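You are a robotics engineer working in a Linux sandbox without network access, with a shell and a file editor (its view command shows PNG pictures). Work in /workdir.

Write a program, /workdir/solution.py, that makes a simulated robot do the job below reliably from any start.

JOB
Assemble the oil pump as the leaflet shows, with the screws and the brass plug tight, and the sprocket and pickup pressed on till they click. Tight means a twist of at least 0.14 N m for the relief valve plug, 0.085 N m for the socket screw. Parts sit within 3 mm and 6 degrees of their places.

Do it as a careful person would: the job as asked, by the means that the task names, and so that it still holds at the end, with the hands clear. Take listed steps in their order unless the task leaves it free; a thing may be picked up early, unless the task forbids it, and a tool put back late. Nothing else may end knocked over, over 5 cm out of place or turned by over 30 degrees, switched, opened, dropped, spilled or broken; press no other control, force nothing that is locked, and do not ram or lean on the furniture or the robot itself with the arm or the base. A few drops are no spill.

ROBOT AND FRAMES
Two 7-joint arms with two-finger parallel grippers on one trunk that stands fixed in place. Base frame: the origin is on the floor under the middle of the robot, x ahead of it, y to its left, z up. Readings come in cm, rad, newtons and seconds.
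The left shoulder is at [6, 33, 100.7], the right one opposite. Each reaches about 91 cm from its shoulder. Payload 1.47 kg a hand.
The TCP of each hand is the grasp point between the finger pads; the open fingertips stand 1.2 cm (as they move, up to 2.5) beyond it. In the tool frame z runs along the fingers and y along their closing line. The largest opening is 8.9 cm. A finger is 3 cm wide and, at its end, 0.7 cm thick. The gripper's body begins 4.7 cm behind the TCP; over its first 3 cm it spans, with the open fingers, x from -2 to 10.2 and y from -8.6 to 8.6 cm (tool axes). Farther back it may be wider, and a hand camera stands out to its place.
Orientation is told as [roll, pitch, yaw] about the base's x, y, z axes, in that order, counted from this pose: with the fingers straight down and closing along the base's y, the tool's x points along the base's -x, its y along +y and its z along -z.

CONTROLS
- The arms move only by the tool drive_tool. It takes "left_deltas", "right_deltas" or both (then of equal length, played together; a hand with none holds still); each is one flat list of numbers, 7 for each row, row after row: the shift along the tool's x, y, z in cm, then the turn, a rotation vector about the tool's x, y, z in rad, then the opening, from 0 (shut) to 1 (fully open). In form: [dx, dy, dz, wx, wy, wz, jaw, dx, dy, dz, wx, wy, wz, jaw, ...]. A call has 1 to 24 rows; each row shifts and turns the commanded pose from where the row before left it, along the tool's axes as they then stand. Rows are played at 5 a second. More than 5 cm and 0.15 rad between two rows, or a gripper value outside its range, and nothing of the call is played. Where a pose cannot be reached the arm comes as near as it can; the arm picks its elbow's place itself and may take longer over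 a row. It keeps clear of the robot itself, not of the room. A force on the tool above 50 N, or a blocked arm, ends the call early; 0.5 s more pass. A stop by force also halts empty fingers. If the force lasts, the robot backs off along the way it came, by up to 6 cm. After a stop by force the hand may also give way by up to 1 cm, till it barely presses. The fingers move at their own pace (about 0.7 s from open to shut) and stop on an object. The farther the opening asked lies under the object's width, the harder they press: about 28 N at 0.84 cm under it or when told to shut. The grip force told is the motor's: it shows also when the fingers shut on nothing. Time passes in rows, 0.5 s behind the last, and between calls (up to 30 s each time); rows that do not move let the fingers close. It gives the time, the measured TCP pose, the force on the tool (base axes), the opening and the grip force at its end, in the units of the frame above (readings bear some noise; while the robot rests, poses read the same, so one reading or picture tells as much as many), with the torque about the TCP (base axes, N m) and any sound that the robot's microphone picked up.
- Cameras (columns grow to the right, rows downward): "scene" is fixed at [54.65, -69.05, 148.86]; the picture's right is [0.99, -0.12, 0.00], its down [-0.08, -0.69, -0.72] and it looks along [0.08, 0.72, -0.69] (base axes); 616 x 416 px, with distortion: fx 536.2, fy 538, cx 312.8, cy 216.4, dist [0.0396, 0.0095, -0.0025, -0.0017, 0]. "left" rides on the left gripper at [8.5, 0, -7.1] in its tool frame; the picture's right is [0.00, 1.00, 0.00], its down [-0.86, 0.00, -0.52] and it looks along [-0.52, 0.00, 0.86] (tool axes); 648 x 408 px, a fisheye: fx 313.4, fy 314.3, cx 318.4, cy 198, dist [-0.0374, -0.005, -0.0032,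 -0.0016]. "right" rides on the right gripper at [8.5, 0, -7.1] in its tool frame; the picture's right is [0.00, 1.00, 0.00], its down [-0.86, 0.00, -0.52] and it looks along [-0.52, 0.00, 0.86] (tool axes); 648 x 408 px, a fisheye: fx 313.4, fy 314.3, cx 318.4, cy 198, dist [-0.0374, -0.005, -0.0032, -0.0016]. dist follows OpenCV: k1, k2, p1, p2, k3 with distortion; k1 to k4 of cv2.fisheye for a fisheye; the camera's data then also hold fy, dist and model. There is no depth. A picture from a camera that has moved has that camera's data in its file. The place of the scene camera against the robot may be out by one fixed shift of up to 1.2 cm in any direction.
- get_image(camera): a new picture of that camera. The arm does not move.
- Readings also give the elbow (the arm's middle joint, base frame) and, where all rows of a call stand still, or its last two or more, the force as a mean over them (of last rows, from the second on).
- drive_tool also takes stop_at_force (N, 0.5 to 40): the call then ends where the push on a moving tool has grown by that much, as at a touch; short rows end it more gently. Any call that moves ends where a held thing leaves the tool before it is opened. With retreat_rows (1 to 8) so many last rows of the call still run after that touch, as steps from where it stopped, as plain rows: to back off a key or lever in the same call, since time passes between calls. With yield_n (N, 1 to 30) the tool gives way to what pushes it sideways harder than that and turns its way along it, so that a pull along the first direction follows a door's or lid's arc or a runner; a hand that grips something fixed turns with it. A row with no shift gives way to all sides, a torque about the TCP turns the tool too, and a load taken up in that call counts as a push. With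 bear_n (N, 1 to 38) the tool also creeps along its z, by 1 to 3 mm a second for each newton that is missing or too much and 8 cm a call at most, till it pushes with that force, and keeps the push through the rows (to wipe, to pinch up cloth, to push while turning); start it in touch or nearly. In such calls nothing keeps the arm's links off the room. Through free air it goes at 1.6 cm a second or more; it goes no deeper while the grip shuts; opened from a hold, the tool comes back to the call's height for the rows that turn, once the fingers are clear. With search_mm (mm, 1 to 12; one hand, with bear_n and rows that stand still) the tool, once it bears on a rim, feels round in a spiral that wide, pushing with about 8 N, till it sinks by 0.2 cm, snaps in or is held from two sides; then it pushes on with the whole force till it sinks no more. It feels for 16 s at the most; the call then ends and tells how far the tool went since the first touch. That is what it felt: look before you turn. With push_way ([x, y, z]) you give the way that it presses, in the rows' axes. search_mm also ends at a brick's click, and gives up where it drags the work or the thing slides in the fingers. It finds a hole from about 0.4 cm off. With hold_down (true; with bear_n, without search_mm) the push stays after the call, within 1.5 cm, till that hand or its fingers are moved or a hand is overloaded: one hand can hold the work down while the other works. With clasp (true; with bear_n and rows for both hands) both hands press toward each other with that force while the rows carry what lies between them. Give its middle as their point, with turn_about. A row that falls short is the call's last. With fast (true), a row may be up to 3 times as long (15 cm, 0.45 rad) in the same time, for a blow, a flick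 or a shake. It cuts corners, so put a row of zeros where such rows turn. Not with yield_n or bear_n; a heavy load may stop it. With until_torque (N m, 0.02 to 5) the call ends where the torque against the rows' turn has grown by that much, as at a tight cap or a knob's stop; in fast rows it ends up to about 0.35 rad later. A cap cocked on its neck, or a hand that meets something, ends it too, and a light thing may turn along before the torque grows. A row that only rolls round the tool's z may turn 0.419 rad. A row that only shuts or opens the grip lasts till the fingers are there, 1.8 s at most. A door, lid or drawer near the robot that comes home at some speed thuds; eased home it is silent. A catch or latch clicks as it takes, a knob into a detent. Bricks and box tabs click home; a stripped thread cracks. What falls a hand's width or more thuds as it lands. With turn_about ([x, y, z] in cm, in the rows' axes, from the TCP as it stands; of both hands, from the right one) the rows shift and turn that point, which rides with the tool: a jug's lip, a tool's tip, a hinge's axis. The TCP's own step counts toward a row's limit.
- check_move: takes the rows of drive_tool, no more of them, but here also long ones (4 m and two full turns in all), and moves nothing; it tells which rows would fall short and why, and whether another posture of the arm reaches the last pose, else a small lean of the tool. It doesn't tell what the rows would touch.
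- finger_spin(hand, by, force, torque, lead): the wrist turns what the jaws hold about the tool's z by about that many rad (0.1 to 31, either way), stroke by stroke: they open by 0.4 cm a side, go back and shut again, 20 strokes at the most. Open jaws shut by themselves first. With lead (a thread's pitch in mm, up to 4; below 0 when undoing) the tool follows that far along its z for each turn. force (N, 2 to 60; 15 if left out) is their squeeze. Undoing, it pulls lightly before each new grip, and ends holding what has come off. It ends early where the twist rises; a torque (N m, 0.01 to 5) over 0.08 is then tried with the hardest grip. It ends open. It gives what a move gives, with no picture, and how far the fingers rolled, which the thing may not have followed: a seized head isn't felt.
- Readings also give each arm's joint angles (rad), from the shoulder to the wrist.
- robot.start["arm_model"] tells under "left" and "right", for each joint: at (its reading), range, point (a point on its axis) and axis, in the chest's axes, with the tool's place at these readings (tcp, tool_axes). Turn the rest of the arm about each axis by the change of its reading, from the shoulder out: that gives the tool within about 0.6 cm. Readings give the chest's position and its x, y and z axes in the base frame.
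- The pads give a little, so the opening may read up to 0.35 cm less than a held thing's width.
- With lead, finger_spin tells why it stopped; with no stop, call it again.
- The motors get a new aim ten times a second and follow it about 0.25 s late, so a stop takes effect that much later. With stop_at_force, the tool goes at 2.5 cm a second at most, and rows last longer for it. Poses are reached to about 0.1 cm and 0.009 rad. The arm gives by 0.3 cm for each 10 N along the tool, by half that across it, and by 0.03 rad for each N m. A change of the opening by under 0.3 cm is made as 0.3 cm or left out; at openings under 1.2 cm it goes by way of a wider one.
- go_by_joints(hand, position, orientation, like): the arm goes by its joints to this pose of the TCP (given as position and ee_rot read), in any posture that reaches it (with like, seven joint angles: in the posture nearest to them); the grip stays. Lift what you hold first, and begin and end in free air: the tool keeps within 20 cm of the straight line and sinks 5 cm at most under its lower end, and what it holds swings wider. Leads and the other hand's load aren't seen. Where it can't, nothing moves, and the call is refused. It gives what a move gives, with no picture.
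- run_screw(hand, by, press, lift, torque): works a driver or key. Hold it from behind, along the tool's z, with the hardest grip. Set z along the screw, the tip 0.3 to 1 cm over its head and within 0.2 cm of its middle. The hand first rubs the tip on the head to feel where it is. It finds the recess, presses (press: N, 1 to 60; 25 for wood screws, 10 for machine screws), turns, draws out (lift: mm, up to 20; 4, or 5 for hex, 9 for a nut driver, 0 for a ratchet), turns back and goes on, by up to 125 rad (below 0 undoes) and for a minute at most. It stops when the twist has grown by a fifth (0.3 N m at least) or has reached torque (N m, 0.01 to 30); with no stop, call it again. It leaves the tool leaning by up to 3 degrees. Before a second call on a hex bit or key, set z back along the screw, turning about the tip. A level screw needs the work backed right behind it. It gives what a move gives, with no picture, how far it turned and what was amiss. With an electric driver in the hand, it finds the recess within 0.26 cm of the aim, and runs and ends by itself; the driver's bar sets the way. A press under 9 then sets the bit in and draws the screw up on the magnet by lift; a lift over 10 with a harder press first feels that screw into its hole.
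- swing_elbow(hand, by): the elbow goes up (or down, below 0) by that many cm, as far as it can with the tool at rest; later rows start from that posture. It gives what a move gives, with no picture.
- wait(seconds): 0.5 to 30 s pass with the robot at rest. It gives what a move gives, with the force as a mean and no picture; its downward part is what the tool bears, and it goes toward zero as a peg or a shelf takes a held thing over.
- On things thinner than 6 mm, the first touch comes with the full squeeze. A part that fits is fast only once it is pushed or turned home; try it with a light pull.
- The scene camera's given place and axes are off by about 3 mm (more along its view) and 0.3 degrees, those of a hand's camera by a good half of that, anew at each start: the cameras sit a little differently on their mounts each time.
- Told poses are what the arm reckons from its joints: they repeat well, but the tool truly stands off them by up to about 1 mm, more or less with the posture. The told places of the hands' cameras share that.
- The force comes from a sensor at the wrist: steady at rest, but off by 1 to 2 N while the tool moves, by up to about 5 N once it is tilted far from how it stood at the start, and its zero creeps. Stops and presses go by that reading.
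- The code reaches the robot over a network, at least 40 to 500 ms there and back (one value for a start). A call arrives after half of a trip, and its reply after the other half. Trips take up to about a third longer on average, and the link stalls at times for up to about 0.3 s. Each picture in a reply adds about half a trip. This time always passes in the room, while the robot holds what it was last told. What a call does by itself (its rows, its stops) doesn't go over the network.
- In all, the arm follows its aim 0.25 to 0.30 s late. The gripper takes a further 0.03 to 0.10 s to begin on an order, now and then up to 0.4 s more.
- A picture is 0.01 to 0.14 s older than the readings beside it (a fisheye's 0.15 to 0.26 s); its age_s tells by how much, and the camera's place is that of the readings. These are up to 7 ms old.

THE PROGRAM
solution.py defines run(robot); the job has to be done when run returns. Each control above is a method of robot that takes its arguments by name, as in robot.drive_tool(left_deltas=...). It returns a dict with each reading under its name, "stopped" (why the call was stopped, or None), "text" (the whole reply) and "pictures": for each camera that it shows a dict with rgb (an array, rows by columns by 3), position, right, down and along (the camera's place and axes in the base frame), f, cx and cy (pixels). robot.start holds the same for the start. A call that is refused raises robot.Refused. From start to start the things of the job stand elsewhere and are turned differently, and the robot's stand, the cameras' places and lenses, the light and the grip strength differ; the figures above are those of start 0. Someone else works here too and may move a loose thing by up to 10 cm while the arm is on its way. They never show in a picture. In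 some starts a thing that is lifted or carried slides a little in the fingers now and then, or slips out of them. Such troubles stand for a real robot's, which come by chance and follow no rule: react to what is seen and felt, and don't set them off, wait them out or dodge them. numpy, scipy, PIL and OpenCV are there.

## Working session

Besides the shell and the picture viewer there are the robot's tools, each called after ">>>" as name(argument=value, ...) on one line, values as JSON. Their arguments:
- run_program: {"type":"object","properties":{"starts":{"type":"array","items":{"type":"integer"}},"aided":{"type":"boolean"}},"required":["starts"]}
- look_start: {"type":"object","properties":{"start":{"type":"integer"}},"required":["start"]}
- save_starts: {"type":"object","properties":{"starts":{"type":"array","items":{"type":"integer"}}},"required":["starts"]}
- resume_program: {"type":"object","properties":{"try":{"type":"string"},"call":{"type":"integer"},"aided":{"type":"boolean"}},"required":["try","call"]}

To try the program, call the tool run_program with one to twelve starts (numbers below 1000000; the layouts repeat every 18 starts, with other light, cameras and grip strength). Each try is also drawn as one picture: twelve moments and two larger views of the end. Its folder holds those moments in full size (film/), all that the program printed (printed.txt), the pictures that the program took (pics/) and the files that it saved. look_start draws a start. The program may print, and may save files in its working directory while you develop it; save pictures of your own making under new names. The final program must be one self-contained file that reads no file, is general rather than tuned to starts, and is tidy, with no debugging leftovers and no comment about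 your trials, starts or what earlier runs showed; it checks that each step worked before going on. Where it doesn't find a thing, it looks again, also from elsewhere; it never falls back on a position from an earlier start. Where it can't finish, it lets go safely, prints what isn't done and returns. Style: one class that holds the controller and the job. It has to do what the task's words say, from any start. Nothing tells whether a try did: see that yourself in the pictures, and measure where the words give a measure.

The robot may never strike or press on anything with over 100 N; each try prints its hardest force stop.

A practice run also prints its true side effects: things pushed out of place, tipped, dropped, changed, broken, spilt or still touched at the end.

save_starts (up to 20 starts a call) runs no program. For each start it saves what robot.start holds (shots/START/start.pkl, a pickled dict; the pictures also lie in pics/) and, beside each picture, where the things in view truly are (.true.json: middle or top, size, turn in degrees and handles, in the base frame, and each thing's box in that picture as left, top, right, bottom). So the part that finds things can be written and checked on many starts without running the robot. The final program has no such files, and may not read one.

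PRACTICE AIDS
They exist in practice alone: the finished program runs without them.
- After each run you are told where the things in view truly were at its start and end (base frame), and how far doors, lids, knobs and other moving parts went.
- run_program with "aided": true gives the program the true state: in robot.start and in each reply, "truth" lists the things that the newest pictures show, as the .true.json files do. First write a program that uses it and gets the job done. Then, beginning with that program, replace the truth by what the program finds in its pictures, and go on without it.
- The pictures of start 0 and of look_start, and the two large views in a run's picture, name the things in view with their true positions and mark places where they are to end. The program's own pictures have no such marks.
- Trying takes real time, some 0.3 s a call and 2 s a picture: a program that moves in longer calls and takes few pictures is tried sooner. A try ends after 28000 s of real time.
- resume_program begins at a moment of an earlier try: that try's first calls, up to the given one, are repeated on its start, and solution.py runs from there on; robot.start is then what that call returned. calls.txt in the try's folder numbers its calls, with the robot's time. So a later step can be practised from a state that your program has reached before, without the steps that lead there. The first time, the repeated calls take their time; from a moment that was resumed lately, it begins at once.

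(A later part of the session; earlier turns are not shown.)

```bash
cd /workdir/dev && ls -la && cat p1_geom.py
```

```text
total 6180
drwxr-xr-x 2 agent agent    4096 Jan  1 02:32 .
drwxr-xr-x 7 agent agent    4096 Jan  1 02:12 ..
-rw-r--r-- 1 agent agent    2508 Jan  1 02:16 base.py
-rw-r--r-- 1 agent agent     491 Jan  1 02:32 build.py
-rw-r--r-- 1 agent agent    1028 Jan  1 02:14 cam.py
-rw-r--r-- 1 agent agent    1839 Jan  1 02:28 dv.py
-rw-r--r-- 1 agent agent     550 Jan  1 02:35 e1.py
-rw-r--r-- 1 agent agent     176 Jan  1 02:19 e10.npy
-rw-r--r-- 1 agent agent    1830 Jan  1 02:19 f1.py
-rw-r--r-- 1 agent agent    1078 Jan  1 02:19 f2.py
-rw-r--r-- 1 agent agent     518 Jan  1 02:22 f3.py
-rw-r--r-- 1 agent agent    2599 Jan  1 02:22 f4.py
-rw-r--r-- 1 agent agent    3861 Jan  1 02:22 fit.py
-rw-r--r-- 1 agent agent    1572 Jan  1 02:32 harness.py
-rw-r--r-- 1 agent agent 1882234 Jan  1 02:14 l0.png
-rw-r--r-- 1 agent agent 1839689 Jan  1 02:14 l6.png
-rw-r--r-- 1 agent agent  833741 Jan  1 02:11 m0.jpg
-rw-r--r-- 1 agent agent  814126 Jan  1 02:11 m1.jpg
-rw-r--r-- 1 agent agent     692 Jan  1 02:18 mont.py
-rw-r--r-- 1 agent agent    7299 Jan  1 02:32 p1_geom.py
-rw-r--r-- 1 agent agent    7424 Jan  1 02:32 p2_vision.py
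-rw-r--r-- 1 agent agent   21001 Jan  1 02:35 p3_job.py
-rw-r--r-- 1 agent agent     772 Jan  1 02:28 t1.py
-rw-r--r-- 1 agent agent    1532 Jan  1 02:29 t2.py
-rw-r--r-- 1 agent agent     835 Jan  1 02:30 t3.py
-rw-r--r-- 1 agent agent     873 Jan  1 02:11 tab.py
-rw-r--r-- 1 agent agent  821140 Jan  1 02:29 v.png
-rw-r--r-- 1 agent agent     352 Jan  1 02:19 x1.npy
"""Assembles the gear oil pump of the leaflet with two arms and their hand cameras.

Lengths are in cm, angles in rad, forces in N. Each thing has a frame on its vertical axis;
a pose is (x, y, z, yaw) of that frame.
"""
from types import SimpleNamespace

import cv2
import numpy as np
from scipy.optimize import least_squares
from scipy.spatial.transform import Rotation

PI = np.pi
UP = np.array([0.0, 0.0, 1.0])

# The robot.
SIDE = {"left": 1, "right": -1}
FULL_OPEN = 8.89
MAX_STRETCH = 63.3
REST_JOINTS = [0.28, -0.28, -0.13, 2.23, -0.04, 1.19, 0.16]
BENCH_GUESS = 74.0

# The pump, in the housing's frame: x points at the relief valve tower, z counts from the bench.
FLOOR, DECK, TOWER_TOP, LID = 1.2, 3.4, 5.3, 0.8
IDLER_AXIS, DRIVE_AXIS, TOWER_AXIS = (1.62, 0.0), (-1.62, 0.0), (6.6, 0.0)
PICKUP_AXIS = (1.4, -2.1)
DOWEL_HOLES = [(4.4, 0.0), (-4.4, 0.0)]
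SCREW_HOLES = [(4.3, 2.5), (-4.3, -2.5), (-4.3, 2.5), (4.3, -2.5)]
TOOTH_PITCH = 2 * PI / 10

# The racks, each in its own frame.
RACK_TOP, RACK_FLOOR, BLOCK_TOP = 1.5, 0.7, 4.0
PIN_RACK = {"spindle": [(-2.6, -4.0)], "dowel": [(-2.6, 0.5), (-2.6, 4.5)], "drive gear": [(2.4, -4.0)],
            "spring": [(2.4, 0.5)], "plunger": [(2.4, 4.5)]}
SCREW_RACK = {"screw": [(-2.6, 5.4), (-2.6, 1.8), (-2.6, -1.8), (-2.6, -5.4)], "plug": [(2.4, 4.8)],
              "pickup": [(2.4, -0.4)]}


def unit(v):
    return v / np.linalg.norm(v, axis=-1, keepdims=True)


def wrap(angle, period=2 * PI):
    return (angle + period / 2) % period - period / 2


def heading(angle):
    return np.stack([np.cos(angle), np.sin(angle)], -1)


def spin(yaw):
    c, s = np.cos(yaw), np.sin(yaw)
    return np.array([[c, -s, 0], [s, c, 0], [0, 0, 1]])


def at(pose, xy, z=0.0):
    """The place of a point that is given in a thing's frame."""
    return pose[:3] + spin(pose[3]) @ np.array([xy[0], xy[1], z])


def attitude(yaw, lean=(0, 0)):
    """The axes of a tool that points down, turned by yaw and then leant towards the vector lean."""
    return Rotation.from_rotvec([lean[1], -lean[0], 0]).as_matrix() @ spin(yaw) @ np.diag([-1.0, 1.0, -1.0])


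def fingertip(width):
    """How far the fingertips stand beyond the TCP at this opening."""
    return np.sqrt(5.5 ** 2 - (width / 2 - 0.9) ** 2) - 3.0


# An outline is an array of edge points. Each row holds the place, the edge's direction, its
# outward normal, and the sign of the change in brightness along that normal (0: any change).

def outline(xy, normals, z, sign):
    n = len(xy)
    normals = np.c_[normals, np.zeros(n)]
    return np.c_[xy, np.full(n, z), np.cross(UP, normals), normals, np.full(n, sign)]


def ring(centre, radius, z, count, sign=0, start=0.0, sweep=2 * PI):
    out = heading(start + (np.arange(count) + 0.5) / count * sweep)
    return outline(np.add(centre, radius * out), out, z, sign)


def polygon(corners, z, gap, margin, sign=0, centre=(0, 0)):
    """The sides of a counterclockwise polygon without their ends."""
    sides = []
    for a, b in zip(corners, np.roll(corners, -1, 0)):
        length, way = np.linalg.norm(b - a), unit(b - a)
        steps = np.linspace(margin, length - margin, max(2, round(length / gap)))
        sides.append(outline(centre + a + steps[:, None] * way, np.tile([way[1], -way[0]], (len(steps), 1)), z, sign))
    return np.vstack(sides)


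def box(half_x, half_y, z, gap=0.6, sign=0):
    return polygon(np.array([[1, 1], [-1, 1], [-1, -1], [1, -1]]) * [half_x, half_y], z, gap, 0.6, sign)


def hexagon(centre, z):
    return polygon(1.386 * heading(np.arange(6) * PI / 3), z, 0.25, 0.2, centre=centre)


def teeth(centre, z, count, flank):
    """Both flanks of each tooth; flank lists (radius, half thickness) from the root outwards."""
    flank = np.array(flank)
    middle, way = (flank[1:] + flank[:-1]) / 2, unit(flank[1:] - flank[:-1])
    edges = []
    for k in range(count):
        turn = spin(2 * PI * k / count)[:2, :2]
        for mirror in ([1, 1], [1, -1]):
            edges.append(outline(centre + middle * mirror @ turn.T, way[:, ::-1] * [-1, 1] * mirror @ turn.T, z, 0))
    return np.vstack(edges)


def gear_teeth(centre, z):
    return teeth(centre, z, 10, [(1.3, 0.22), (1.48, 0.245), (1.66, 0.22), (1.84, 0.13)])


def bolt_holes(z):
    return np.vstack([ring(c, 0.295, z, 10, 1) for c in SCREW_HOLES] + [ring(c, 0.39, z, 12, 1) for c in DOWEL_HOLES])


def pocket():
    return np.vstack([ring(IDLER_AXIS, 1.947, DECK, 12, 1, -PI / 2, PI), ring(DRIVE_AXIS, 1.947, DECK, 12, 1, PI / 2, PI)])


def tower():
    return np.vstack([ring(TOWER_AXIS, 0.62, TOWER_TOP, 14, 1), ring(TOWER_AXIS, 1.29, TOWER_TOP, 16)])


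def cover(z):
    return np.vstack([box(5.21, 3.41, z + LID), bolt_holes(z + LID), ring(DRIVE_AXIS, 0.6, z + 2.63, 14, 1),
                      ring(PICKUP_AXIS, 0.6, z + 1.53, 14, 1)])


OUTLINES = {
    "housing": np.vstack([box(5.21, 3.41, DECK), bolt_holes(DECK), pocket(), tower()]),
    "cover": cover(0.0),
    "idler gear": np.vstack([gear_teeth((0, 0), 2.2), ring((0, 0), 0.6, 2.2, 24, 1)]),
    "sprocket": np.vstack([teeth((0, 0), 0.42, 14, [(1.58, 0.19), (1.78, 0.07)]), ring((0, 0), 0.61, 1.5, 20, 1),
                           ring((0, 0), 1.11, 1.53, 14)]),
    "pin rack": box(4.8, 6.8, RACK_TOP, 0.4),
    "screw rack": box(4.8, 7.3, RACK_TOP, 0.4),
    "key block": box(2.5, 2.5, BLOCK_TOP, 0.3),
}

# What stands in the racks at the start tells them from each other and shows which way they face.
CONTENTS = {
    "pin rack": np.vstack([ring(PIN_RACK["drive gear"][0], 1.75, 3.9, 20), ring(PIN_RACK["spring"][0], 0.58, 2.6, 16, 1),
                           ring(PIN_RACK["plunger"][0], 0.58, 2.3, 16, 1), ring(PIN_RACK["spindle"][0], 0.58, 3.6, 10)]
                          + [ring(c, 0.4, 3.0, 8) for c in PIN_RACK["dowel"]]),
    "screw rack": np.vstack([ring(c, 0.5, 2.8, 12, 1) for c in SCREW_RACK["screw"]]
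                            + [hexagon(SCREW_RACK["plug"][0], 2.8), ring(SCREW_RACK["pickup"][0], 1.66, 7.05, 24)]),
    "key block": box(0.8, 3.55, 10.3, 0.3),
}
SYMMETRY = {"idler gear": TOOTH_PITCH, "sprocket": 2 * PI / 14, "key block": PI}

# Steps of (radius, height) of the parts that stand in the racks, and of the fitted ones on the housing.
PROFILES = {"spindle": [(0.6, 3.0)], "dowel": [(0.4, 2.4)], "drive gear": [(1.92, 3.2), (0.6, 7.0)], "spring": [(0.6, 2.2)],
            "plunger": [(0.6, 1.8)], "screw": [(0.5, 2.2)], "plug": [(1.39, 2.1)], "pickup": [(1.7, 6.4)]}
FITTED_BLOCKS = {"drive gear": [(DRIVE_AXIS, (0, 0), 0.6, 7.3)],
                 "dowel": [(hole, (0, 0), 0.4, DECK + 1.5) for hole in DOWEL_HOLES],
                 "spring": [(TOWER_AXIS, (0, 0), 0.6, TOWER_TOP + 1.0)], "plug": [(TOWER_AXIS, (0, 0), 1.39, TOWER_TOP + 1.3)],
                 "cover": [((0, 0), (4.7, 2.9), 0.5, DECK + LID), (DRIVE_AXIS, (0, 0), 1.1, DECK + 2.7),
                           (PICKUP_AXIS, (0, 0), 1.0, DECK + 1.6)],
                 "screw": [(hole, (0, 0), 0.5, DECK + 2.3) for hole in SCREW_HOLES],
                 "sprocket": [(DRIVE_AXIS, (0, 0), 1.85, 7.9)], "pickup": [(PICKUP_AXIS, (0, 0), 1.7, 11.0)]}

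# Where a loose part is gripped: the axis, the fingertips' height over the bench, and the width there.
LOOSE_GRIPS = {"idler gear": ((0, 0), 1.3, 3.7), "sprocket": ((0, 0), 0.6, 2.3), "cover": (DRIVE_AXIS, 1.05, 2.2)}
```

```bash
cd /workdir/dev && cat p2_vision.py
```

```text
# Seeing. A view is a fisheye picture with its camera's place and the pose of the hand that carries it.

def project(view, points):
    x, y, z = np.moveaxis((points - view.origin) @ view.axes, -1, 0)
    r = np.hypot(x, y) + 1e-9
    t = np.arctan2(r, z)
    scale = t * np.polyval([*view.dist[::-1], 1.0], t * t) / r
    return np.stack([x * scale, y * scale], -1) * view.focal + view.centre


def remounted(view, error):
    """The view with its camera shifted and turned in its own axes."""
    return SimpleNamespace(**{**vars(view), "origin": view.origin + view.axes @ error[:3],
                              "axes": view.axes @ Rotation.from_rotvec(error[3:]).as_matrix()})


def in_sight(view, points):
    """Which points are in the picture and not behind the hand's own fingers."""
    uv = project(view, points)
    height, width = view.image.shape[:2]
    clear = ((uv > 4) & (uv < [width - 5, height - 30])).all(-1) & (np.linalg.norm(uv - view.centre, axis=-1) < 305)
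    eye = (view.origin - view.tcp) @ view.tool
    rays = (points - view.origin) @ view.tool + 1e-9
    gap, tip = view.width / 2, fingertip(view.width)
    for low, high in (([-1.55, gap, tip - 4.2], [1.55, gap + 0.75, tip]),
                      ([-1.3, gap + 0.5, -4.7], [1.3, gap + 1.6, tip - 1.3]),
                      ([-1.9, gap + 0.4, -4.7], [1.9, gap + 4.2, tip - 3.6])):
        for mirror in ([1, 1, 1], [1, -1, 1]):
            a, b = (np.multiply(low, mirror) - eye) / rays, (np.multiply(high, mirror) - eye) / rays
            enter, leave = np.minimum(a, b).max(-1), np.maximum(a, b).min(-1)
            clear &= ~((enter < leave) & (enter < 0.99))
    return clear


def sample(view, uv):
    uv = uv.astype(np.float32)
    return cv2.remap(view.image, uv[..., 0], uv[..., 1], cv2.INTER_LINEAR, borderMode=cv2.BORDER_REPLICATE)


def placed(edges, pose, parent=None):
    """An outline moved to a pose; a fifth and sixth number of the pose tilt it about x and y."""
    turn, shift = spin(pose[3]), pose[:3]
    if len(pose) > 4:
        turn = Rotation.from_rotvec([pose[4], pose[5], 0]).as_matrix() @ turn
    if parent is not None:
        turn, shift = parent[1] @ turn, parent[0] + parent[1] @ shift
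    return np.c_[edges[:, :3] @ turn.T + shift, edges[:, 3:6] @ turn.T, edges[:, 6:9] @ turn.T, edges[:, 9]]


def trace(view, edges, reach):
    """Looks across each edge point for the real edge: its pixel, the way across, and its contrast."""
    uv = project(view, edges[:, :3])
    along = unit(project(view, edges[:, :3] + 0.01 * edges[:, 3:6]) - uv)
    across = along[:, ::-1] * [1, -1]
    across *= np.where(((project(view, edges[:, :3] + 0.01 * edges[:, 6:9]) - uv) * across).sum(1) < 0, -1, 1)[:, None]
    steps = np.arange(-reach - 1, reach + 1.01, 0.5)
    line = uv[:, None] + steps[:, None] * across[:, None]
    colours = sum(sample(view, line + k * along[:, None]) for k in (-0.7, 0, 0.7)) / 3
    change, steps = colours[:, 2:] - colours[:, :-2], steps[1:-1]
    contrast = np.where(edges[:, 9:] == 0, np.linalg.norm(change, axis=2) / 3 ** 0.5, change.mean(2) * edges[:, 9:])
    before, here, after = contrast[:, :-2], contrast[:, 1:-1], contrast[:, 2:]
    peaks = np.where((here >= before) & (here > after), np.maximum(here, 0), 0)
    rows = np.arange(len(edges))
    best = rows, (np.sqrt(peaks) * np.exp(-0.5 * (steps[1:-1] / reach) ** 2)).argmax(1)
    bend = np.minimum(before[best] - 2 * here[best] + after[best], -1e-6)
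    offset = steps[1:-1][best[1]] + np.clip(0.25 * (before[best] - after[best]) / bend, -0.25, 0.25)
    return uv + offset[:, None] * across, across, peaks[best]


def align(scenes, start, slack, reaches=(4, 2.5, 1.5)):
    """Fits numbers so that the outlines of scenes(numbers), a list of (view, outline), lie on the
    pictures' edges. Each number stays within about its slack of start, or is fixed if that is 0.
    Gives the numbers and the share of the edge points in sight that met an edge."""
    start, slack = np.asarray(start, float), np.asarray(slack, float)
    free, steps = slack > 0, np.zeros(np.count_nonzero(slack))

    def numbers(steps):
        values = start.copy()
        values[free] += steps * slack[free]
        return values

    def misses(steps):
        return np.concatenate([((project(view, edges[keep, :3]) - uv) * across).sum(1)
                               for (view, edges), (keep, uv, across) in zip(scenes(numbers(steps)), found)]
                              + [0.3 * steps])

    for reach in reaches:
        found, expected = [], 0
        for view, edges in scenes(numbers(steps)):
            uv, across, contrast = trace(view, edges, reach)
            visible = in_sight(view, edges[:, :3])
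            keep = visible & (contrast > 3.0)
            found.append((keep, uv[keep], across[keep]))
            expected += max(visible.sum(), 0.4 * len(edges))
        steps = least_squares(misses, steps, loss="cauchy", f_scale=reach / 4, xtol=1e-4, ftol=1e-4, max_nfev=25).x
    return numbers(steps), np.count_nonzero(abs(misses(steps)[:-len(steps)]) < 0.6) / expected


def fit(view, edges, pose, slack, reaches=(4, 2.5, 1.5), parent=None):
    return align(lambda p: [(view, placed(edges, p, parent))], pose, slack, reaches)


def edge_field(view, corner, cells, z, cell):
    """The picture's edges on a level plane, as complex numbers of twice their angle."""
    gx, gy = np.meshgrid(np.arange(cells[0]), np.arange(cells[1]), indexing="ij")
    points = np.stack([corner[0] + gx * cell, corner[1] + gy * cell, np.full(gx.shape, z)], -1)
    image = cv2.GaussianBlur(sample(view, project(view, points)), (0, 0), 0.6)
    dx, dy = np.gradient(image, axis=(0, 1))
    slope = dx + 1j * dy
    field = (slope ** 2).mean(2) / ((abs(slope) ** 2).mean(2) + 4.0 ** 2)
    return (field * in_sight(view, points)).astype(np.complex64)


def search(view, edges, z, centre, span, yaws, cell=0.15, count=4):
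    """The best poses of an outline that stands on the height z within span of centre, with their scores."""
    pad = int(np.hypot(edges[:, 0], edges[:, 1]).max() / cell) + 2
    nx, ny = (2 * np.broadcast_to(span, 2) / cell + 1).astype(int)
    corner = np.subtract(centre[:2], span)
    fields = {h: edge_field(view, corner - pad * cell, (nx + 2 * pad, ny + 2 * pad), z + h, cell)
              for h in set(edges[:, 2])}
    best, best_yaw = np.full((nx, ny), -1, np.float32), np.zeros((nx, ny))
    for yaw in yaws:
        turned = placed(edges, np.array([0, 0, 0, yaw]))
        total = np.zeros((nx, ny), np.complex64)
        for (i, j), h, way in zip(np.rint(turned[:, :2] / cell).astype(int) + pad, edges[:, 2],
                                  ((turned[:, 6] - 1j * turned[:, 7]) ** 2).astype(np.complex64)):
            total += fields[h][i:i + nx, j:j + ny] * way
        score = total.real / len(edges)
        best_yaw[score > best] = yaw
        best = np.maximum(best, score)
    poses, apart = [], int(1.0 / cell)
    for _ in range(count):
        i, j = np.unravel_index(best.argmax(), best.shape)
        poses.append((np.array([corner[0] + i * cell, corner[1] + j * cell, z, best_yaw[i, j]]), float(best[i, j])))
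        best[max(i - apart, 0):i + apart, max(j - apart, 0):j + apart] = -1
    return poses


def all_yaws(name, edges):
    period = SYMMETRY.get(name, 2 * PI)
    return np.linspace(0, period, int(period * np.hypot(edges[:, 0], edges[:, 1]).mean() / 0.2) + 2, endpoint=False)
```

```bash
cd /workdir/dev && cat p3_job.py
```

```text
# Room to move. A block is (pose, half length, half width, rounding, height): a box with round corners.

def block(pose, xy, half=(0, 0), radius=0.0, height=0.0):
    return np.append(at(pose, xy), pose[3]), half[0], half[1], radius, height


def gaps(points, blocks):
    """How far each point is from the nearest block."""
    nearest = np.full(points.shape[:-1], 99.0)
    for pose, half_x, half_y, radius, height in blocks:
        local = (points - pose[:3]) @ spin(pose[3])
        beside = np.linalg.norm(np.maximum(abs(local[..., :2]) - [half_x, half_y], 0), axis=-1) - radius
        nearest = np.minimum(nearest, np.maximum(beside, local[..., 2] - height))
    return nearest


def hand_boxes(width):
    """The fingers, their links and the gripper's body, as corner pairs in the tool's frame."""
    gap, tip = width / 2, fingertip(width)
    boxes = [([-2.0, -4.2 - gap, -7.7], [10.2, 4.2 + gap, -4.7])]
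    for low, high in (([-1.5, gap, tip - 4.2], [1.5, gap + 0.7, tip]),
                      ([-1.3, gap + 0.5, -4.7], [1.3, gap + 1.5, tip - 1.5]),
                      ([-1.9, gap + 0.4, -4.7], [1.9, gap + 4.2, tip - 3.8])):
        boxes += [(low, high), (np.multiply(low, [1, -1, 1]), np.multiply(high, [1, -1, 1]))]
    return boxes


def hand_points(width):
    return np.vstack([np.stack(np.meshgrid(*[np.linspace(a, b, int(abs(b - a) / 0.8) + 2) for a, b in zip(*corners)]),
                               -1).reshape(-1, 3) for corners in hand_boxes(width)])


def shoulder(hand):
    return np.array([6.0, 33.0 * SIDE[hand], 100.7])


def stretch(hand, tcp, tool):
    """The distance from shoulder to wrist that a pose of the tool takes."""
    arm = tcp - 24.7 * tool[:, 2] - shoulder(hand)
    along = arm @ tool[:, 2]
    return np.hypot(np.linalg.norm(arm - along[..., None] * tool[:, 2], axis=-1) - 7.6, along)


def outward(hand, point):
    """The yaw in the middle of the wrist's range, at which the camera is on the side away from the shoulder."""
    dx, dy = point[:2] - shoulder(hand)[:2]
    return np.arctan2(dy, dx) + SIDE[hand] * PI


class PumpAssembly:
    def __init__(self, robot):
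        self.robot = robot
        self.state = robot.start
        self.yaw = {hand: self.state[hand + "_ee_rot"][2] for hand in SIDE}
        self.lean = {hand: np.zeros(2) for hand in SIDE}
        self.opening = {hand: FULL_OPEN for hand in SIDE}
        self.mount = {hand: np.zeros(6) for hand in SIDE}
        self.bench = {hand: BENCH_GUESS for hand in SIDE}
        self.where = {}
        self.fitted = []

    # ---------------------------------------------------------------- moving

    def call(self, control, **arguments):
        self.state = getattr(self.robot, control)(**arguments)
        return self.state

    def pose(self, hand):
        turn = Rotation.from_euler("xyz", self.state[hand + "_ee_rot"]).as_matrix()
        return np.array(self.state[hand + "_position"], float), turn @ attitude(0)

    def point(self, hand, local):
        tcp, tool = self.pose(hand)
        return tcp + tool @ local

    def width(self, hand):
        return self.state[hand + "_grip_width"]

    def drive(self, hand, rows, **options):
        """Plays rows of shift and turn at the present opening; tells whether they all ran."""
        rows = np.c_[rows, np.full(len(rows), self.opening[hand] / FULL_OPEN)]
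        for first in range(0, len(rows), 24):
            if self.call("drive_tool", **{hand + "_deltas": rows[first:first + 24].ravel().tolist()}, **options)["stopped"]:
                return False
        return True

    def shift(self, hand, way, step=3.0, **options):
        count = int(np.linalg.norm(way) / step) + 1
        return self.drive(hand, np.tile(np.r_[self.pose(hand)[1].T @ way / count, 0, 0, 0], (count, 1)), **options)

    def follow(self, hand, waypoints, step=4.0, **options):
        """Moves the TCP in straight lines through waypoints of (place, yaw, lean)."""
        tcp, tool = self.pose(hand)
        rows = []
        for goal, yaw, lean in waypoints:
            turn = np.r_[yaw - self.yaw[hand], lean - self.lean[hand]]
            count = int(max(np.linalg.norm(goal - tcp) / step, np.linalg.norm(turn) / 0.13)) + 1
            for k in range(1, count + 1):
                following = attitude(self.yaw[hand] + turn[0] * k / count, self.lean[hand] + turn[1:] * k / count)
                rows.append(np.r_[tool.T @ (goal - tcp) / count, Rotation.from_matrix(tool.T @ following).as_rotvec()])
                tool = following
            tcp, self.yaw[hand], self.lean[hand] = goal, yaw, np.array(lean, float)
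        return self.drive(hand, np.array(rows), **options)

    def travel(self, hand, goal, yaw, lean=(0, 0), local=(0, 0, 0), load=None, ignore=()):
        """Brings a point of the tool to goal: up, across clear of everything, and down."""
        start, yaw0, lean0 = self.pose(hand)[0], self.yaw[hand], self.lean[hand]
        end, lean = goal - attitude(yaw, lean) @ local, np.array(lean, float)
        body = hand_points(max(self.width(hand), self.opening[hand]))
        body = body if load is None else np.vstack([body, load])
        shares = np.linspace(0, 1, int(np.linalg.norm(end - start) + 8 * abs(yaw - yaw0)) + 2)
        swept = np.vstack([(start + s * (end - start)) * [1, 1, 0]
                           + body @ attitude(yaw0 + s * (yaw - yaw0), lean0 + s * (lean - lean0)).T for s in shares])
        level = self.bench[hand] + 0.5 - swept[:, 2].min()
        for obstacle in self.blocks(ignore):
            near = gaps(swept * [1, 1, 0], [obstacle]) < 1.0
            if near.any():
                level = max(level, obstacle[0][2] + obstacle[4] + 0.7 - swept[near, 2].min())
        route = [(np.append(start[:2], level), yaw0, lean0)] if level > start[2] + 0.05 else []
        route.append((np.append(end[:2], max(level, end[2])), yaw, lean))
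        if level > end[2] + 0.05:
            route.append((end, yaw, lean))
        if not self.follow(hand, route):
            raise RuntimeError(f"the {hand} arm was stopped on its way: {self.state['stopped']}")

    def settle(self, hand, goal, local, tolerance=0.045):
        """Takes out what the arm's dead band leaves between a point of the tool and its goal."""
        for _ in range(6):
            miss = goal - self.point(hand, local)
            if np.linalg.norm(miss[:2]) < tolerance and abs(miss[2]) < 0.1:
                break
            self.shift(hand, miss * (0.7 if np.linalg.norm(miss) < 0.2 else 1.0))

    def set_opening(self, hand, opening):
        self.opening[hand] = opening
        self.drive(hand, np.zeros((1, 6)))
        self.call("wait", seconds=0.5)

    def rest(self, hand):
        self.travel(hand, np.array([48.0, 30.0 * SIDE[hand], 96.0]), SIDE[hand] * PI)

    def wake(self, hand):
        """Unwinds the arm into the posture from which the whole bench is in easy reach."""
        self.call("go_by_joints", hand=hand, position=[45.0, 28.0 * SIDE[hand], 100.0], orientation=[0.0, 0.0, PI],
                  like=REST_JOINTS)
        self.yaw[hand], self.lean[hand] = SIDE[hand] * PI, np.zeros(2)

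    def blocks(self, ignore=()):
        """Everything that stands on the bench now."""
        shapes = {"housing": [((0, 0), (4.7, 2.9), 0.5, DECK), (TOWER_AXIS, (0, 0), 1.3, TOWER_TOP)],
                  "cover": [((0, 0), (4.7, 2.9), 0.5, LID), (DRIVE_AXIS, (0, 0), 1.1, 2.7), (PICKUP_AXIS, (0, 0), 1.0, 1.6)],
                  "idler gear": [((0, 0), (0, 0), 1.92, 2.2)],
                  "sprocket": [((0, 0), (0, 0), 1.85, 0.4), ((0, 0), (0, 0), 1.15, 1.6)],
                  "pin rack": [((0, 0), (4.8, 6.8), 0, RACK_TOP)], "screw rack": [((0, 0), (4.8, 7.3), 0, RACK_TOP)],
                  "key block": [((0, 0), (2.5, 2.5), 0, BLOCK_TOP)]}
        if "key" not in ignore:
            shapes["key block"].append(((0, 0), (0, 3.2), 1.0, 10.9))
        for rack, layout in (("pin rack", PIN_RACK), ("screw rack", SCREW_RACK)):
            for name, spots in layout.items():
                for spot in spots[self.fitted.count(name):] if name not in ignore else []:
                    shapes[rack] += [(spot, (0, 0), radius, RACK_FLOOR + top) for radius, top in PROFILES[name]]
        for name in set(self.fitted):
            shapes["housing"] += FITTED_BLOCKS.get(name, [])
        return [block(pose, *shape) for name, pose in self.where.items()
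                if name not in ignore and name not in self.fitted for shape in shapes[name]]

    # ---------------------------------------------------------------- looking

    def look(self, hand):
        self.call("wait", seconds=0.5)
        picture = self.robot.get_image(camera=hand)["pictures"][hand]
        image = cv2.GaussianBlur(picture["rgb"].astype(np.float32), (0, 0), 0.6)
        image *= 110 / np.median(image[60:300, 120:520].mean(2))
        tcp, tool = self.pose(hand)
        view = SimpleNamespace(
            image=image, origin=np.array(picture["position"], float), tcp=tcp, tool=tool, width=self.width(hand),
            axes=np.stack([picture["right"], picture["down"], picture["along"]], 1), dist=np.array(picture["dist"]),
            focal=np.array([picture["f"], picture["fy"]]), centre=np.array([picture["cx"], picture["cy"]]))
        return remounted(view, self.mount[hand])

    def survey(self):
        """Looks down on the bench strip by strip and keeps the best match for each thing."""
        matches = []
        for hand, strips in (("left", [19.0]), ("right", [-23.0, -2.0])):
            for y in strips:
                self.follow(hand, [(np.array([64.0, y, 93.3]), SIDE[hand] * PI, np.array([0.61, 0]))])
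                view = self.look(hand)
                for name, edges in OUTLINES.items():
                    edges = np.vstack([edges, CONTENTS[name]]) if name in CONTENTS else edges
                    for pose, score in search(view, edges, self.bench[hand], [71, y], (20, 16), all_yaws(name, edges)):
                        pose, share = fit(view, edges, pose, [1, 1, 0, 0.2])
                        matches.append((score * (1 + share), name, pose))
            if hand == "left":
                self.rest(hand)
        for name in OUTLINES:
            for score, _, pose in sorted((m for m in matches if m[1] == name), key=lambda m: -m[0]):
                if gaps(pose[:3], self.blocks()) > 1.0:
                    print(name, round(score, 2), pose)
                    self.where[name] = pose
                    break

    def spot(self, hand, name, view=None, span=1.0):
        """Measures a thing anew in a close view; tells whether it is still about where it was."""
        view = view or self.look(hand)
        edges, pose = OUTLINES[name], self.where[name].copy()
        pose[2] = self.bench[hand]
        small = name in ("idler gear", "sprocket")
        yaws = all_yaws(name, edges) if small else pose[3] + np.linspace(-0.12, 0.12, 9)
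        pose = search(view, edges, pose[2], pose, span, yaws, cell=0.1, count=1)[0][0]
        pose, share = fit(view, edges, pose, [1, 1, 0 if small else 0.2, 0.2])
        print("spot", name, pose, round(share, 2))
        if share > 0.55:
            self.where[name] = pose
        return share > 0.55

    def calibrate(self, hand):
        """Finds how the hand's camera really sits, from three views of the housing."""
        self.set_opening(hand, FULL_OPEN)
        centre, views = at(self.where["housing"], (0.5, 0), 10.0), []
        for turn, lean in ((-1.45, 0), (0, 0.55), (1.45, 0)):
            yaw = outward(hand, centre) + SIDE[hand] * turn
            self.travel(hand, centre, yaw, -lean * heading(yaw))
            views.append(self.look(hand))
            self.spot(hand, "housing", views[-1], 2.0)
        values, share = align(lambda x: [(remounted(v, x[4:]), placed(OUTLINES["housing"], x[:4])) for v in views],
                              np.r_[self.where["housing"], np.zeros(6)], [1, 1, 1, 0.3] + [0.3] * 3 + [0.005] * 3,
                              (8, 5, 3, 2, 1.5))
        print("calib", hand, values, share)
        self.where["housing"], self.bench[hand], self.mount[hand] = values[:4], values[2], values[4:]

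    # ---------------------------------------------------------------- loose parts

    def plan_grip(self, hand, name, goal, yaws, opening, upright=False):
        """The yaw, lean and tool point with which to reach goal: in reach, upright if it can be, with most room."""
        others = self.blocks(ignore=[name])
        if name == "cover":
            others.append(block(self.where[name], PICKUP_AXIS, radius=1.0, height=1.6))
        body, plans = hand_points(opening), []
        for tilt in [0] if upright else np.radians([0, 15, 25, 32, 38]):
            local = np.array([-0.8 * (tilt > 0), 0, fingertip(opening - 1.2)])
            for yaw in yaws:
                yaw = outward(hand, goal) + wrap(yaw - outward(hand, goal))
                lean, aside = -tilt * heading(yaw), abs(yaw - outward(hand, goal))
                tool = attitude(yaw, lean)
                place = goal + UP * 0.7 * np.sin(tilt)
                tcp = place - tool @ local
                if aside < (0.7 if tilt else 2.6) and max(stretch(hand, tcp + [[0, 0, 0], [0, 0, 7]], tool)) < MAX_STRETCH:
                    room = gaps(tcp + body @ tool.T, others).min()
                    plans.append((min(room, 0.7) - 0.5 * tilt - 0.05 * abs(aside - (0 if tilt else 1.7)),
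                                  SimpleNamespace(yaw=yaw, lean=lean, local=local, place=place, room=room)))
        return max(plans, key=lambda plan: plan[0])[1] if plans else None

    def take_loose(self, hand, name):
        """Grips a part that lies on the bench; gives the plan of the grip."""
        axis, height, width = LOOSE_GRIPS[name]
        self.opening[hand] = 6.5
        for looked in (False, True):
            pose = self.where[name]
            yaws = pose[3] + (np.arange(10) * TOOTH_PITCH if name == "idler gear" else np.arange(24) * PI / 12)
            plan = self.plan_grip(hand, name, at(pose, axis, height), yaws, width + 1.2)
            if not looked:
                self.travel(hand, plan.place + UP * 3.5, plan.yaw, plan.lean, plan.local)
                self.spot(hand, name)
        print("plan", name, np.degrees(plan.yaw).round(), np.degrees(plan.lean).round(), plan.room.round(1))
        self.opening[hand] = width + 1.2
        self.travel(hand, plan.place + UP * 2.5, plan.yaw, plan.lean, plan.local, ignore=[name])
        self.settle(hand, plan.place + UP * 2.5, plan.local)
        self.shift(hand, -2.5 * UP, 0.5, stop_at_force=8)
        self.set_opening(hand, 0)
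        print("took", name, self.width(hand), self.state[hand + "_contact_force"])
        return plan

    def footprint(self, name, pose):
        """Points at bench height that outline a loose thing."""
        edges = {"cover": box(5.2, 3.4, 0), "housing": np.vstack([box(5.2, 3.4, 0), ring(TOWER_AXIS, 1.3, 0, 12)])}
        return placed(edges.get(name, ring((0, 0), 1.9, 0, 16)), pose)[:, :3]

    def carry(self, hand, name, keep_out):
        """Puts a loose part down on the nearest free spot that the hand reaches upright."""
        plan = self.take_loose(hand, name)
        pose, (tcp, tool), others = self.where[name], self.pose(hand), self.blocks([name])
        axis, _, width = LOOSE_GRIPS[name]
        front = min(self.where[rack][0] for rack in ("pin rack", "screw rack")) - 4.0
        spots = np.stack(np.meshgrid(np.arange(front, 80, 0.5), np.arange(-22, 30, 0.5), [pose[2]]), -1).reshape(-1, 3)
        ways = spots[stretch(hand, spots + at(pose, axis, 10.0) - pose[:3], attitude(0)) < MAX_STRETCH - 1.0] - pose[:3]
        room = gaps(ways[:, None] + self.footprint(name, pose), others + keep_out).min(1)
        ways = ways[np.argsort(np.linalg.norm(ways, axis=1) - 10 * np.minimum(room, 2.2))[:600]]
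        body = tcp + hand_points(width + 1.2) @ tool.T
        way = next((way for way in ways if gaps(body + way, others).min() > 0.6), np.zeros(3))
        self.travel(hand, tcp + way + 0.4 * UP, plan.yaw, plan.lean, load=(self.footprint(name, pose) - tcp) @ tool,
                    ignore=[name])
        self.shift(hand, -0.6 * UP, 0.1, stop_at_force=4)
        self.set_opening(hand, width + 1.2)
        self.shift(hand, 3.5 * UP)
        self.where[name] = pose + np.append(way, 0)
        self.spot(hand, name)

    def bring_housing(self):
        """Slides the housing by its tower to between the racks, where both hands reach it upright."""
        start = self.where["housing"]
        middle = (self.where["pin rack"] + self.where["screw rack"]) / 2
        goal = np.array([middle[0] - 1.5, middle[1] + 1.35, start[2], start[3] + wrap(-PI / 2 - start[3])])
        lane = [block(start + s * (goal - start), (1.35, 0), (6.0, 2.9), 0.6, DECK) for s in np.linspace(0, 1, 12)]
        for name, hand in (("idler gear", "left"), ("cover", "left"), ("sprocket", "right")):
            if gaps(self.footprint(name, self.where[name]), lane).min() < 1.0:
                self.rest("left" if hand == "right" else "right")
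                self.carry(hand, name, lane)
                if hand == "left":
                    self.rest(hand)
        hand, local = "right", np.array([-0.6, 0, fingertip(2.6)])
        turn = goal[3] - start[3]
        yaw = outward(hand, at(start, TOWER_AXIS))
        yaw = start[3] - PI / 2 + wrap(yaw - start[3] + PI / 2, 2 * PI)
        yaw -= 0.6 * wrap(yaw - start[3] + PI / 2)
        lean = -0.35 * heading(yaw)
        self.opening[hand] = 6.5
        self.travel(hand, at(start, TOWER_AXIS, TOWER_TOP + 2.5), yaw, lean, local)
        self.spot(hand, "housing")
        self.set_opening(hand, 3.8)
        grip = at(self.where["housing"], TOWER_AXIS, DECK + 0.65)
        self.settle(hand, grip + 2.5 * UP, local, 0.1)
        self.shift(hand, -2.5 * UP, 0.5, stop_at_force=8)
        self.set_opening(hand, 0)
        print("tower", self.width(hand), self.state[hand + "_contact_force"])
        end = np.append(at(goal, TOWER_AXIS)[:2], self.point(hand, local)[2])
        lean = -0.35 * heading(yaw + turn)
        self.follow(hand, [(end - attitude(yaw + turn, lean) @ local, yaw + turn, lean)], step=0.7, stop_at_force=30)
        print("dragged", goal, self.state["stopped"], self.state[hand + "_contact_force"], self.state[hand + "_wrist_torque"])
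        self.set_opening(hand, 4.5)
        self.shift(hand, 4 * UP)
        self.where["housing"] = goal
        self.spot(hand, "housing", span=3.0)

    # ---------------------------------------------------------------- parts from the racks

    def take_racked(self, hand, name, yaw, across, depth, width):
        """Grips the next such part in its rack, depth below its top; gives its foot's place in the tool."""
        rack, layout = ("pin rack", PIN_RACK) if name in PIN_RACK else ("screw rack", SCREW_RACK)
        spot, length = layout[name][self.fitted.count(name)], PROFILES[name][-1][1]
        local = np.array([across, 0, fingertip(width) + length - depth])
        self.opening[hand] = 5.0
        self.travel(hand, at(self.where[rack], spot, RACK_FLOOR + depth + 2.0), yaw, local=local)
        self.tag = "pre" + name
        self.spot(hand, rack)
        foot = at(self.where[rack], spot, RACK_FLOOR)
        self.set_opening(hand, width + 0.9)
        self.shift(hand, foot + 0.5 * UP - self.point(hand, local), 0.6)
        self.settle(hand, foot, local)
        tcp, tool = self.pose(hand)
        local = (foot - tcp) @ tool * [1, 0, 1]
        self.snap(hand, "open" + name)
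        self.set_opening(hand, 0)
        self.show(hand, "gripped " + name + str(local))
        self.shift(hand, 0.5 * UP, 0.25)
        self.show(hand, "lifting")
        self.shift(hand, 2.0 * UP, 0.6)
        self.show(hand, "lifted")
        self.snap(hand, "held" + name)
        return local

    def insert(self, hand, name, local, yaw, hole, mouth, depth):
        """Lowers the held part's foot into a hole of the housing; gives how deep it went."""
        radius, length = PROFILES[name][0] if name in PROFILES else (1.92, 2.2)
        load = ring((0, 0), radius, 0, 8)[:, :3] + local
        self.travel(hand, at(self.where["housing"], hole, max(mouth, DECK) + 1.0), yaw, local=local, load=load, ignore=[name])
        self.tag = "over" + name
        self.spot(hand, "housing")
        goal = at(self.where["housing"], hole, mouth)
        self.shift(hand, goal + 0.25 * UP - self.point(hand, local), 0.6)
        self.settle(hand, goal + 0.25 * UP, local)
        print("   miss", self.point(hand, local) - goal)
        self.shift(hand, -(depth + 0.25) * UP, 0.1, stop_at_force=5)
        print("   at", self.point(hand, local) - goal)
        self.show(hand, "inserted " + name)
        if goal[2] - self.point(hand, local)[2] < min(depth - 0.2, 0.4):
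            self.drive(hand, np.zeros((3, 6)), bear_n=10, search_mm=3)
            print("   at", self.point(hand, local) - goal)
        return goal[2] - self.point(hand, local)[2]
```

```bash
cd /workdir/dev && cat harness.py build.py e1.py dv.py mont.py
```

```text
import pickle, base64, time
np.set_printoptions(precision=3, suppress=True, linewidth=170)
class Dev(PumpAssembly):
    n = 0; tag = ''; verbose = False
    def call(self, control, **a):
        r = super().call(control, **a); self.n += 1
        extra = {k: v for k, v in r.items() if not (k.startswith(('left', 'right', 'chest')) or k in ('text', 'clock', 'pictures', 'truth', 'stopped', 'arm_model'))}
        if r['stopped'] or extra or control in ('finger_spin', 'run_screw'):
            print('   [%d %.0fs]' % (self.n, r['clock']), control, r['stopped'], extra)
        return r
    def look(self, hand):
        v = super().look(hand); self.n += 1
        d = dict(vars(v)); d['image'] = d['image'].astype(np.float16); d['hand'] = hand; d['where'] = {k: p.copy() for k, p in self.where.items()}
        pickle.dump(d, open('v%04d_%s.pkl' % (self.n, self.tag), 'wb'))
        return v
    def snap(self, hand, tag):
        self.tag = tag; v = self.look(hand); self.tag = ''; return v
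    def mark(self, name):
        self.call('wait', seconds=0.5)
        d = {k: v for k, v in vars(self).items() if k not in ('robot', 'state')}
        pickle.dump(d, open('mark_%s.pkl' % name, 'wb')); print('== mark', name, 'call', self.n, 't', self.state['clock'])
    def restore(self):
        if STATE: vars(self).update(pickle.loads(base64.b64decode(STATE)))
    def show(self, hand, what=''):
        s = self.state; print('  ', what, 'z %.2f' % (s[hand + '_position'][2]), 'w', s[hand + '_grip_width'], 'F', s[hand + '_contact_force'], 'T', s[hand + '_wrist_torque'])
import sys,base64,pickle
D='/workdir/dev/'
src=''.join(open(D+f).read() for f in('p1_geom.py','p2_vision.py','p3_job.py'))
if len(sys.argv)>1:
    st=''
    if len(sys.argv)>2:
        b=open(f'/workdir/runs/{sys.argv[2]}/mark_{sys.argv[3]}.pkl','rb').read(); st=base64.b64encode(b).decode(); print('resume at call',pickle.loads(b)['n'])
    src+=open(D+'harness.py').read()+f'\nSTATE={st!r}\n'+open(D+sys.argv[1]).read()
compile(src,'s','exec'); open('/workdir/solution.py','w').write(src)
def run(robot):
    j=Dev(robot)
    j.wake('left'); j.wake('right'); j.survey(); j.mark('survey')
    j.bring_housing(); j.calibrate('right'); j.rest('right'); j.calibrate('left'); j.mark('cal')
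    h='left'
    def Y(): return j.where['housing'][3]+2*PI
    def rel(name,w):
        j.set_opening(h,w); j.show(h,'released'); j.shift(h,3.5*UP); j.fitted.append(name); j.snap(h,'done'+name)
    l=j.take_racked(h,'spindle',1.5*PI,-0.7,1.3,1.2)
    j.insert(h,'spindle',l,Y(),IDLER_AXIS,FLOOR,1.1); rel('spindle',1.7); j.mark('spindle')
    j.rest(h)
import sys,json,glob,time; sys.path.insert(0,'/workdir/dev')
from mont import mont,load,save
exec(open('/workdir/dev/p1_geom.py').read()+open('/workdir/dev/p2_vision.py').read())
np.set_printoptions(precision=3,suppress=True,linewidth=160)
def mkview(P,h):
    r=P['read']; R=Rotation.from_euler('xyz',r[h+'_ee_rot']).as_matrix()@np.diag([-1.,1,-1])
    im=cv2.GaussianBlur(P['rgb'].astype(np.float32),(0,0),0.6); im*=110/np.median(im[60:300,120:520].mean(2))
    return SimpleNamespace(image=im,origin=np.array(P['position']),axes=np.stack([P['right'],P['down'],P['along']],1),focal=np.array([P['f'],P['fy']]),centre=np.array([P['cx'],P['cy']]),dist=np.array(P['dist']),tcp=np.array(r[h+'_position']),tool=R,width=r[h+'_grip_width'])
def truth(s):
    T={}
    for c in ['scene','left','right']:
        for t in json.load(open(f'/workdir/shots/{s%18}/pics/000_{c}.true.json'))['things']: T[t['name']]=t
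    o={}
    for a,b in(('housing','pump housing'),('cover','pump cover'),('idler gear','idler gear'),('sprocket','drive sprocket')):
        p=np.array([*T[b]['centre'][:2],74,np.radians(T[b]['yaw'])])
        if a=='housing': p[:2]-=1.35*heading(p[3])
        o[a]=p
    o['pin rack']=np.array([61.6,18.5,74,0]);o['screw rack']=np.array([61.5,-23.5,74,0]);o['key block']=np.array([75.55,-26.5,74,0])
    return o
def show(v,edges=(),sc=2,around=None,r=60,gam=1):
    im=(255*np.clip(v.image/255,0,1)**gam).astype(np.uint8); im=cv2.resize(im,None,fx=sc,fy=sc,interpolation=cv2.INTER_CUBIC)
    for e in edges:
        for (a,b),ok in zip((project(v,e[:,:3])+.5)*sc-.5,in_sight(v,e[:,:3])): cv2.circle(im,(int(round(a)),int(round(b))),1,(0,255,255) if ok else (255,0,0),-1)
    if around is not None:
        a,b=(project(v,np.asarray(around,float)[:3])*sc); im=cv2.getRectSubPix(im,(2*r*sc,2*r*sc),(float(a),float(b)))
    return im
import sys; sys.path.insert(0,'/workdir/dev')
from cam import *
def mont(ims,cols,f='/workdir/dev/v.png',sc=1):
    ims=list(ims)
    H=max(i.shape[0] for i in ims);W=max(i.shape[1] for i in ims)
    ims=[np.pad(i,((0,H-i.shape[0]),(0,W-i.shape[1]),(0,0))) for i in ims]
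    while len(ims)%cols: ims.append(ims[0]*0)
    m=np.vstack([np.hstack(ims[i:i+cols]) for i in range(0,len(ims),cols)])
    save(f,cv2.resize(m,None,fx=sc,fy=sc,interpolation=cv2.INTER_CUBIC))
def crop(P,X,r,sc=4,gam=1):
    u,v=proj(P,X); im=cv2.getRectSubPix(P['rgb'],(2*r,2*r),(float(u),float(v)))
    im=cv2.resize(im,None,fx=sc,fy=sc,interpolation=cv2.INTER_CUBIC)
    return (255*(im/255.)**gam).astype(np.uint8)
```

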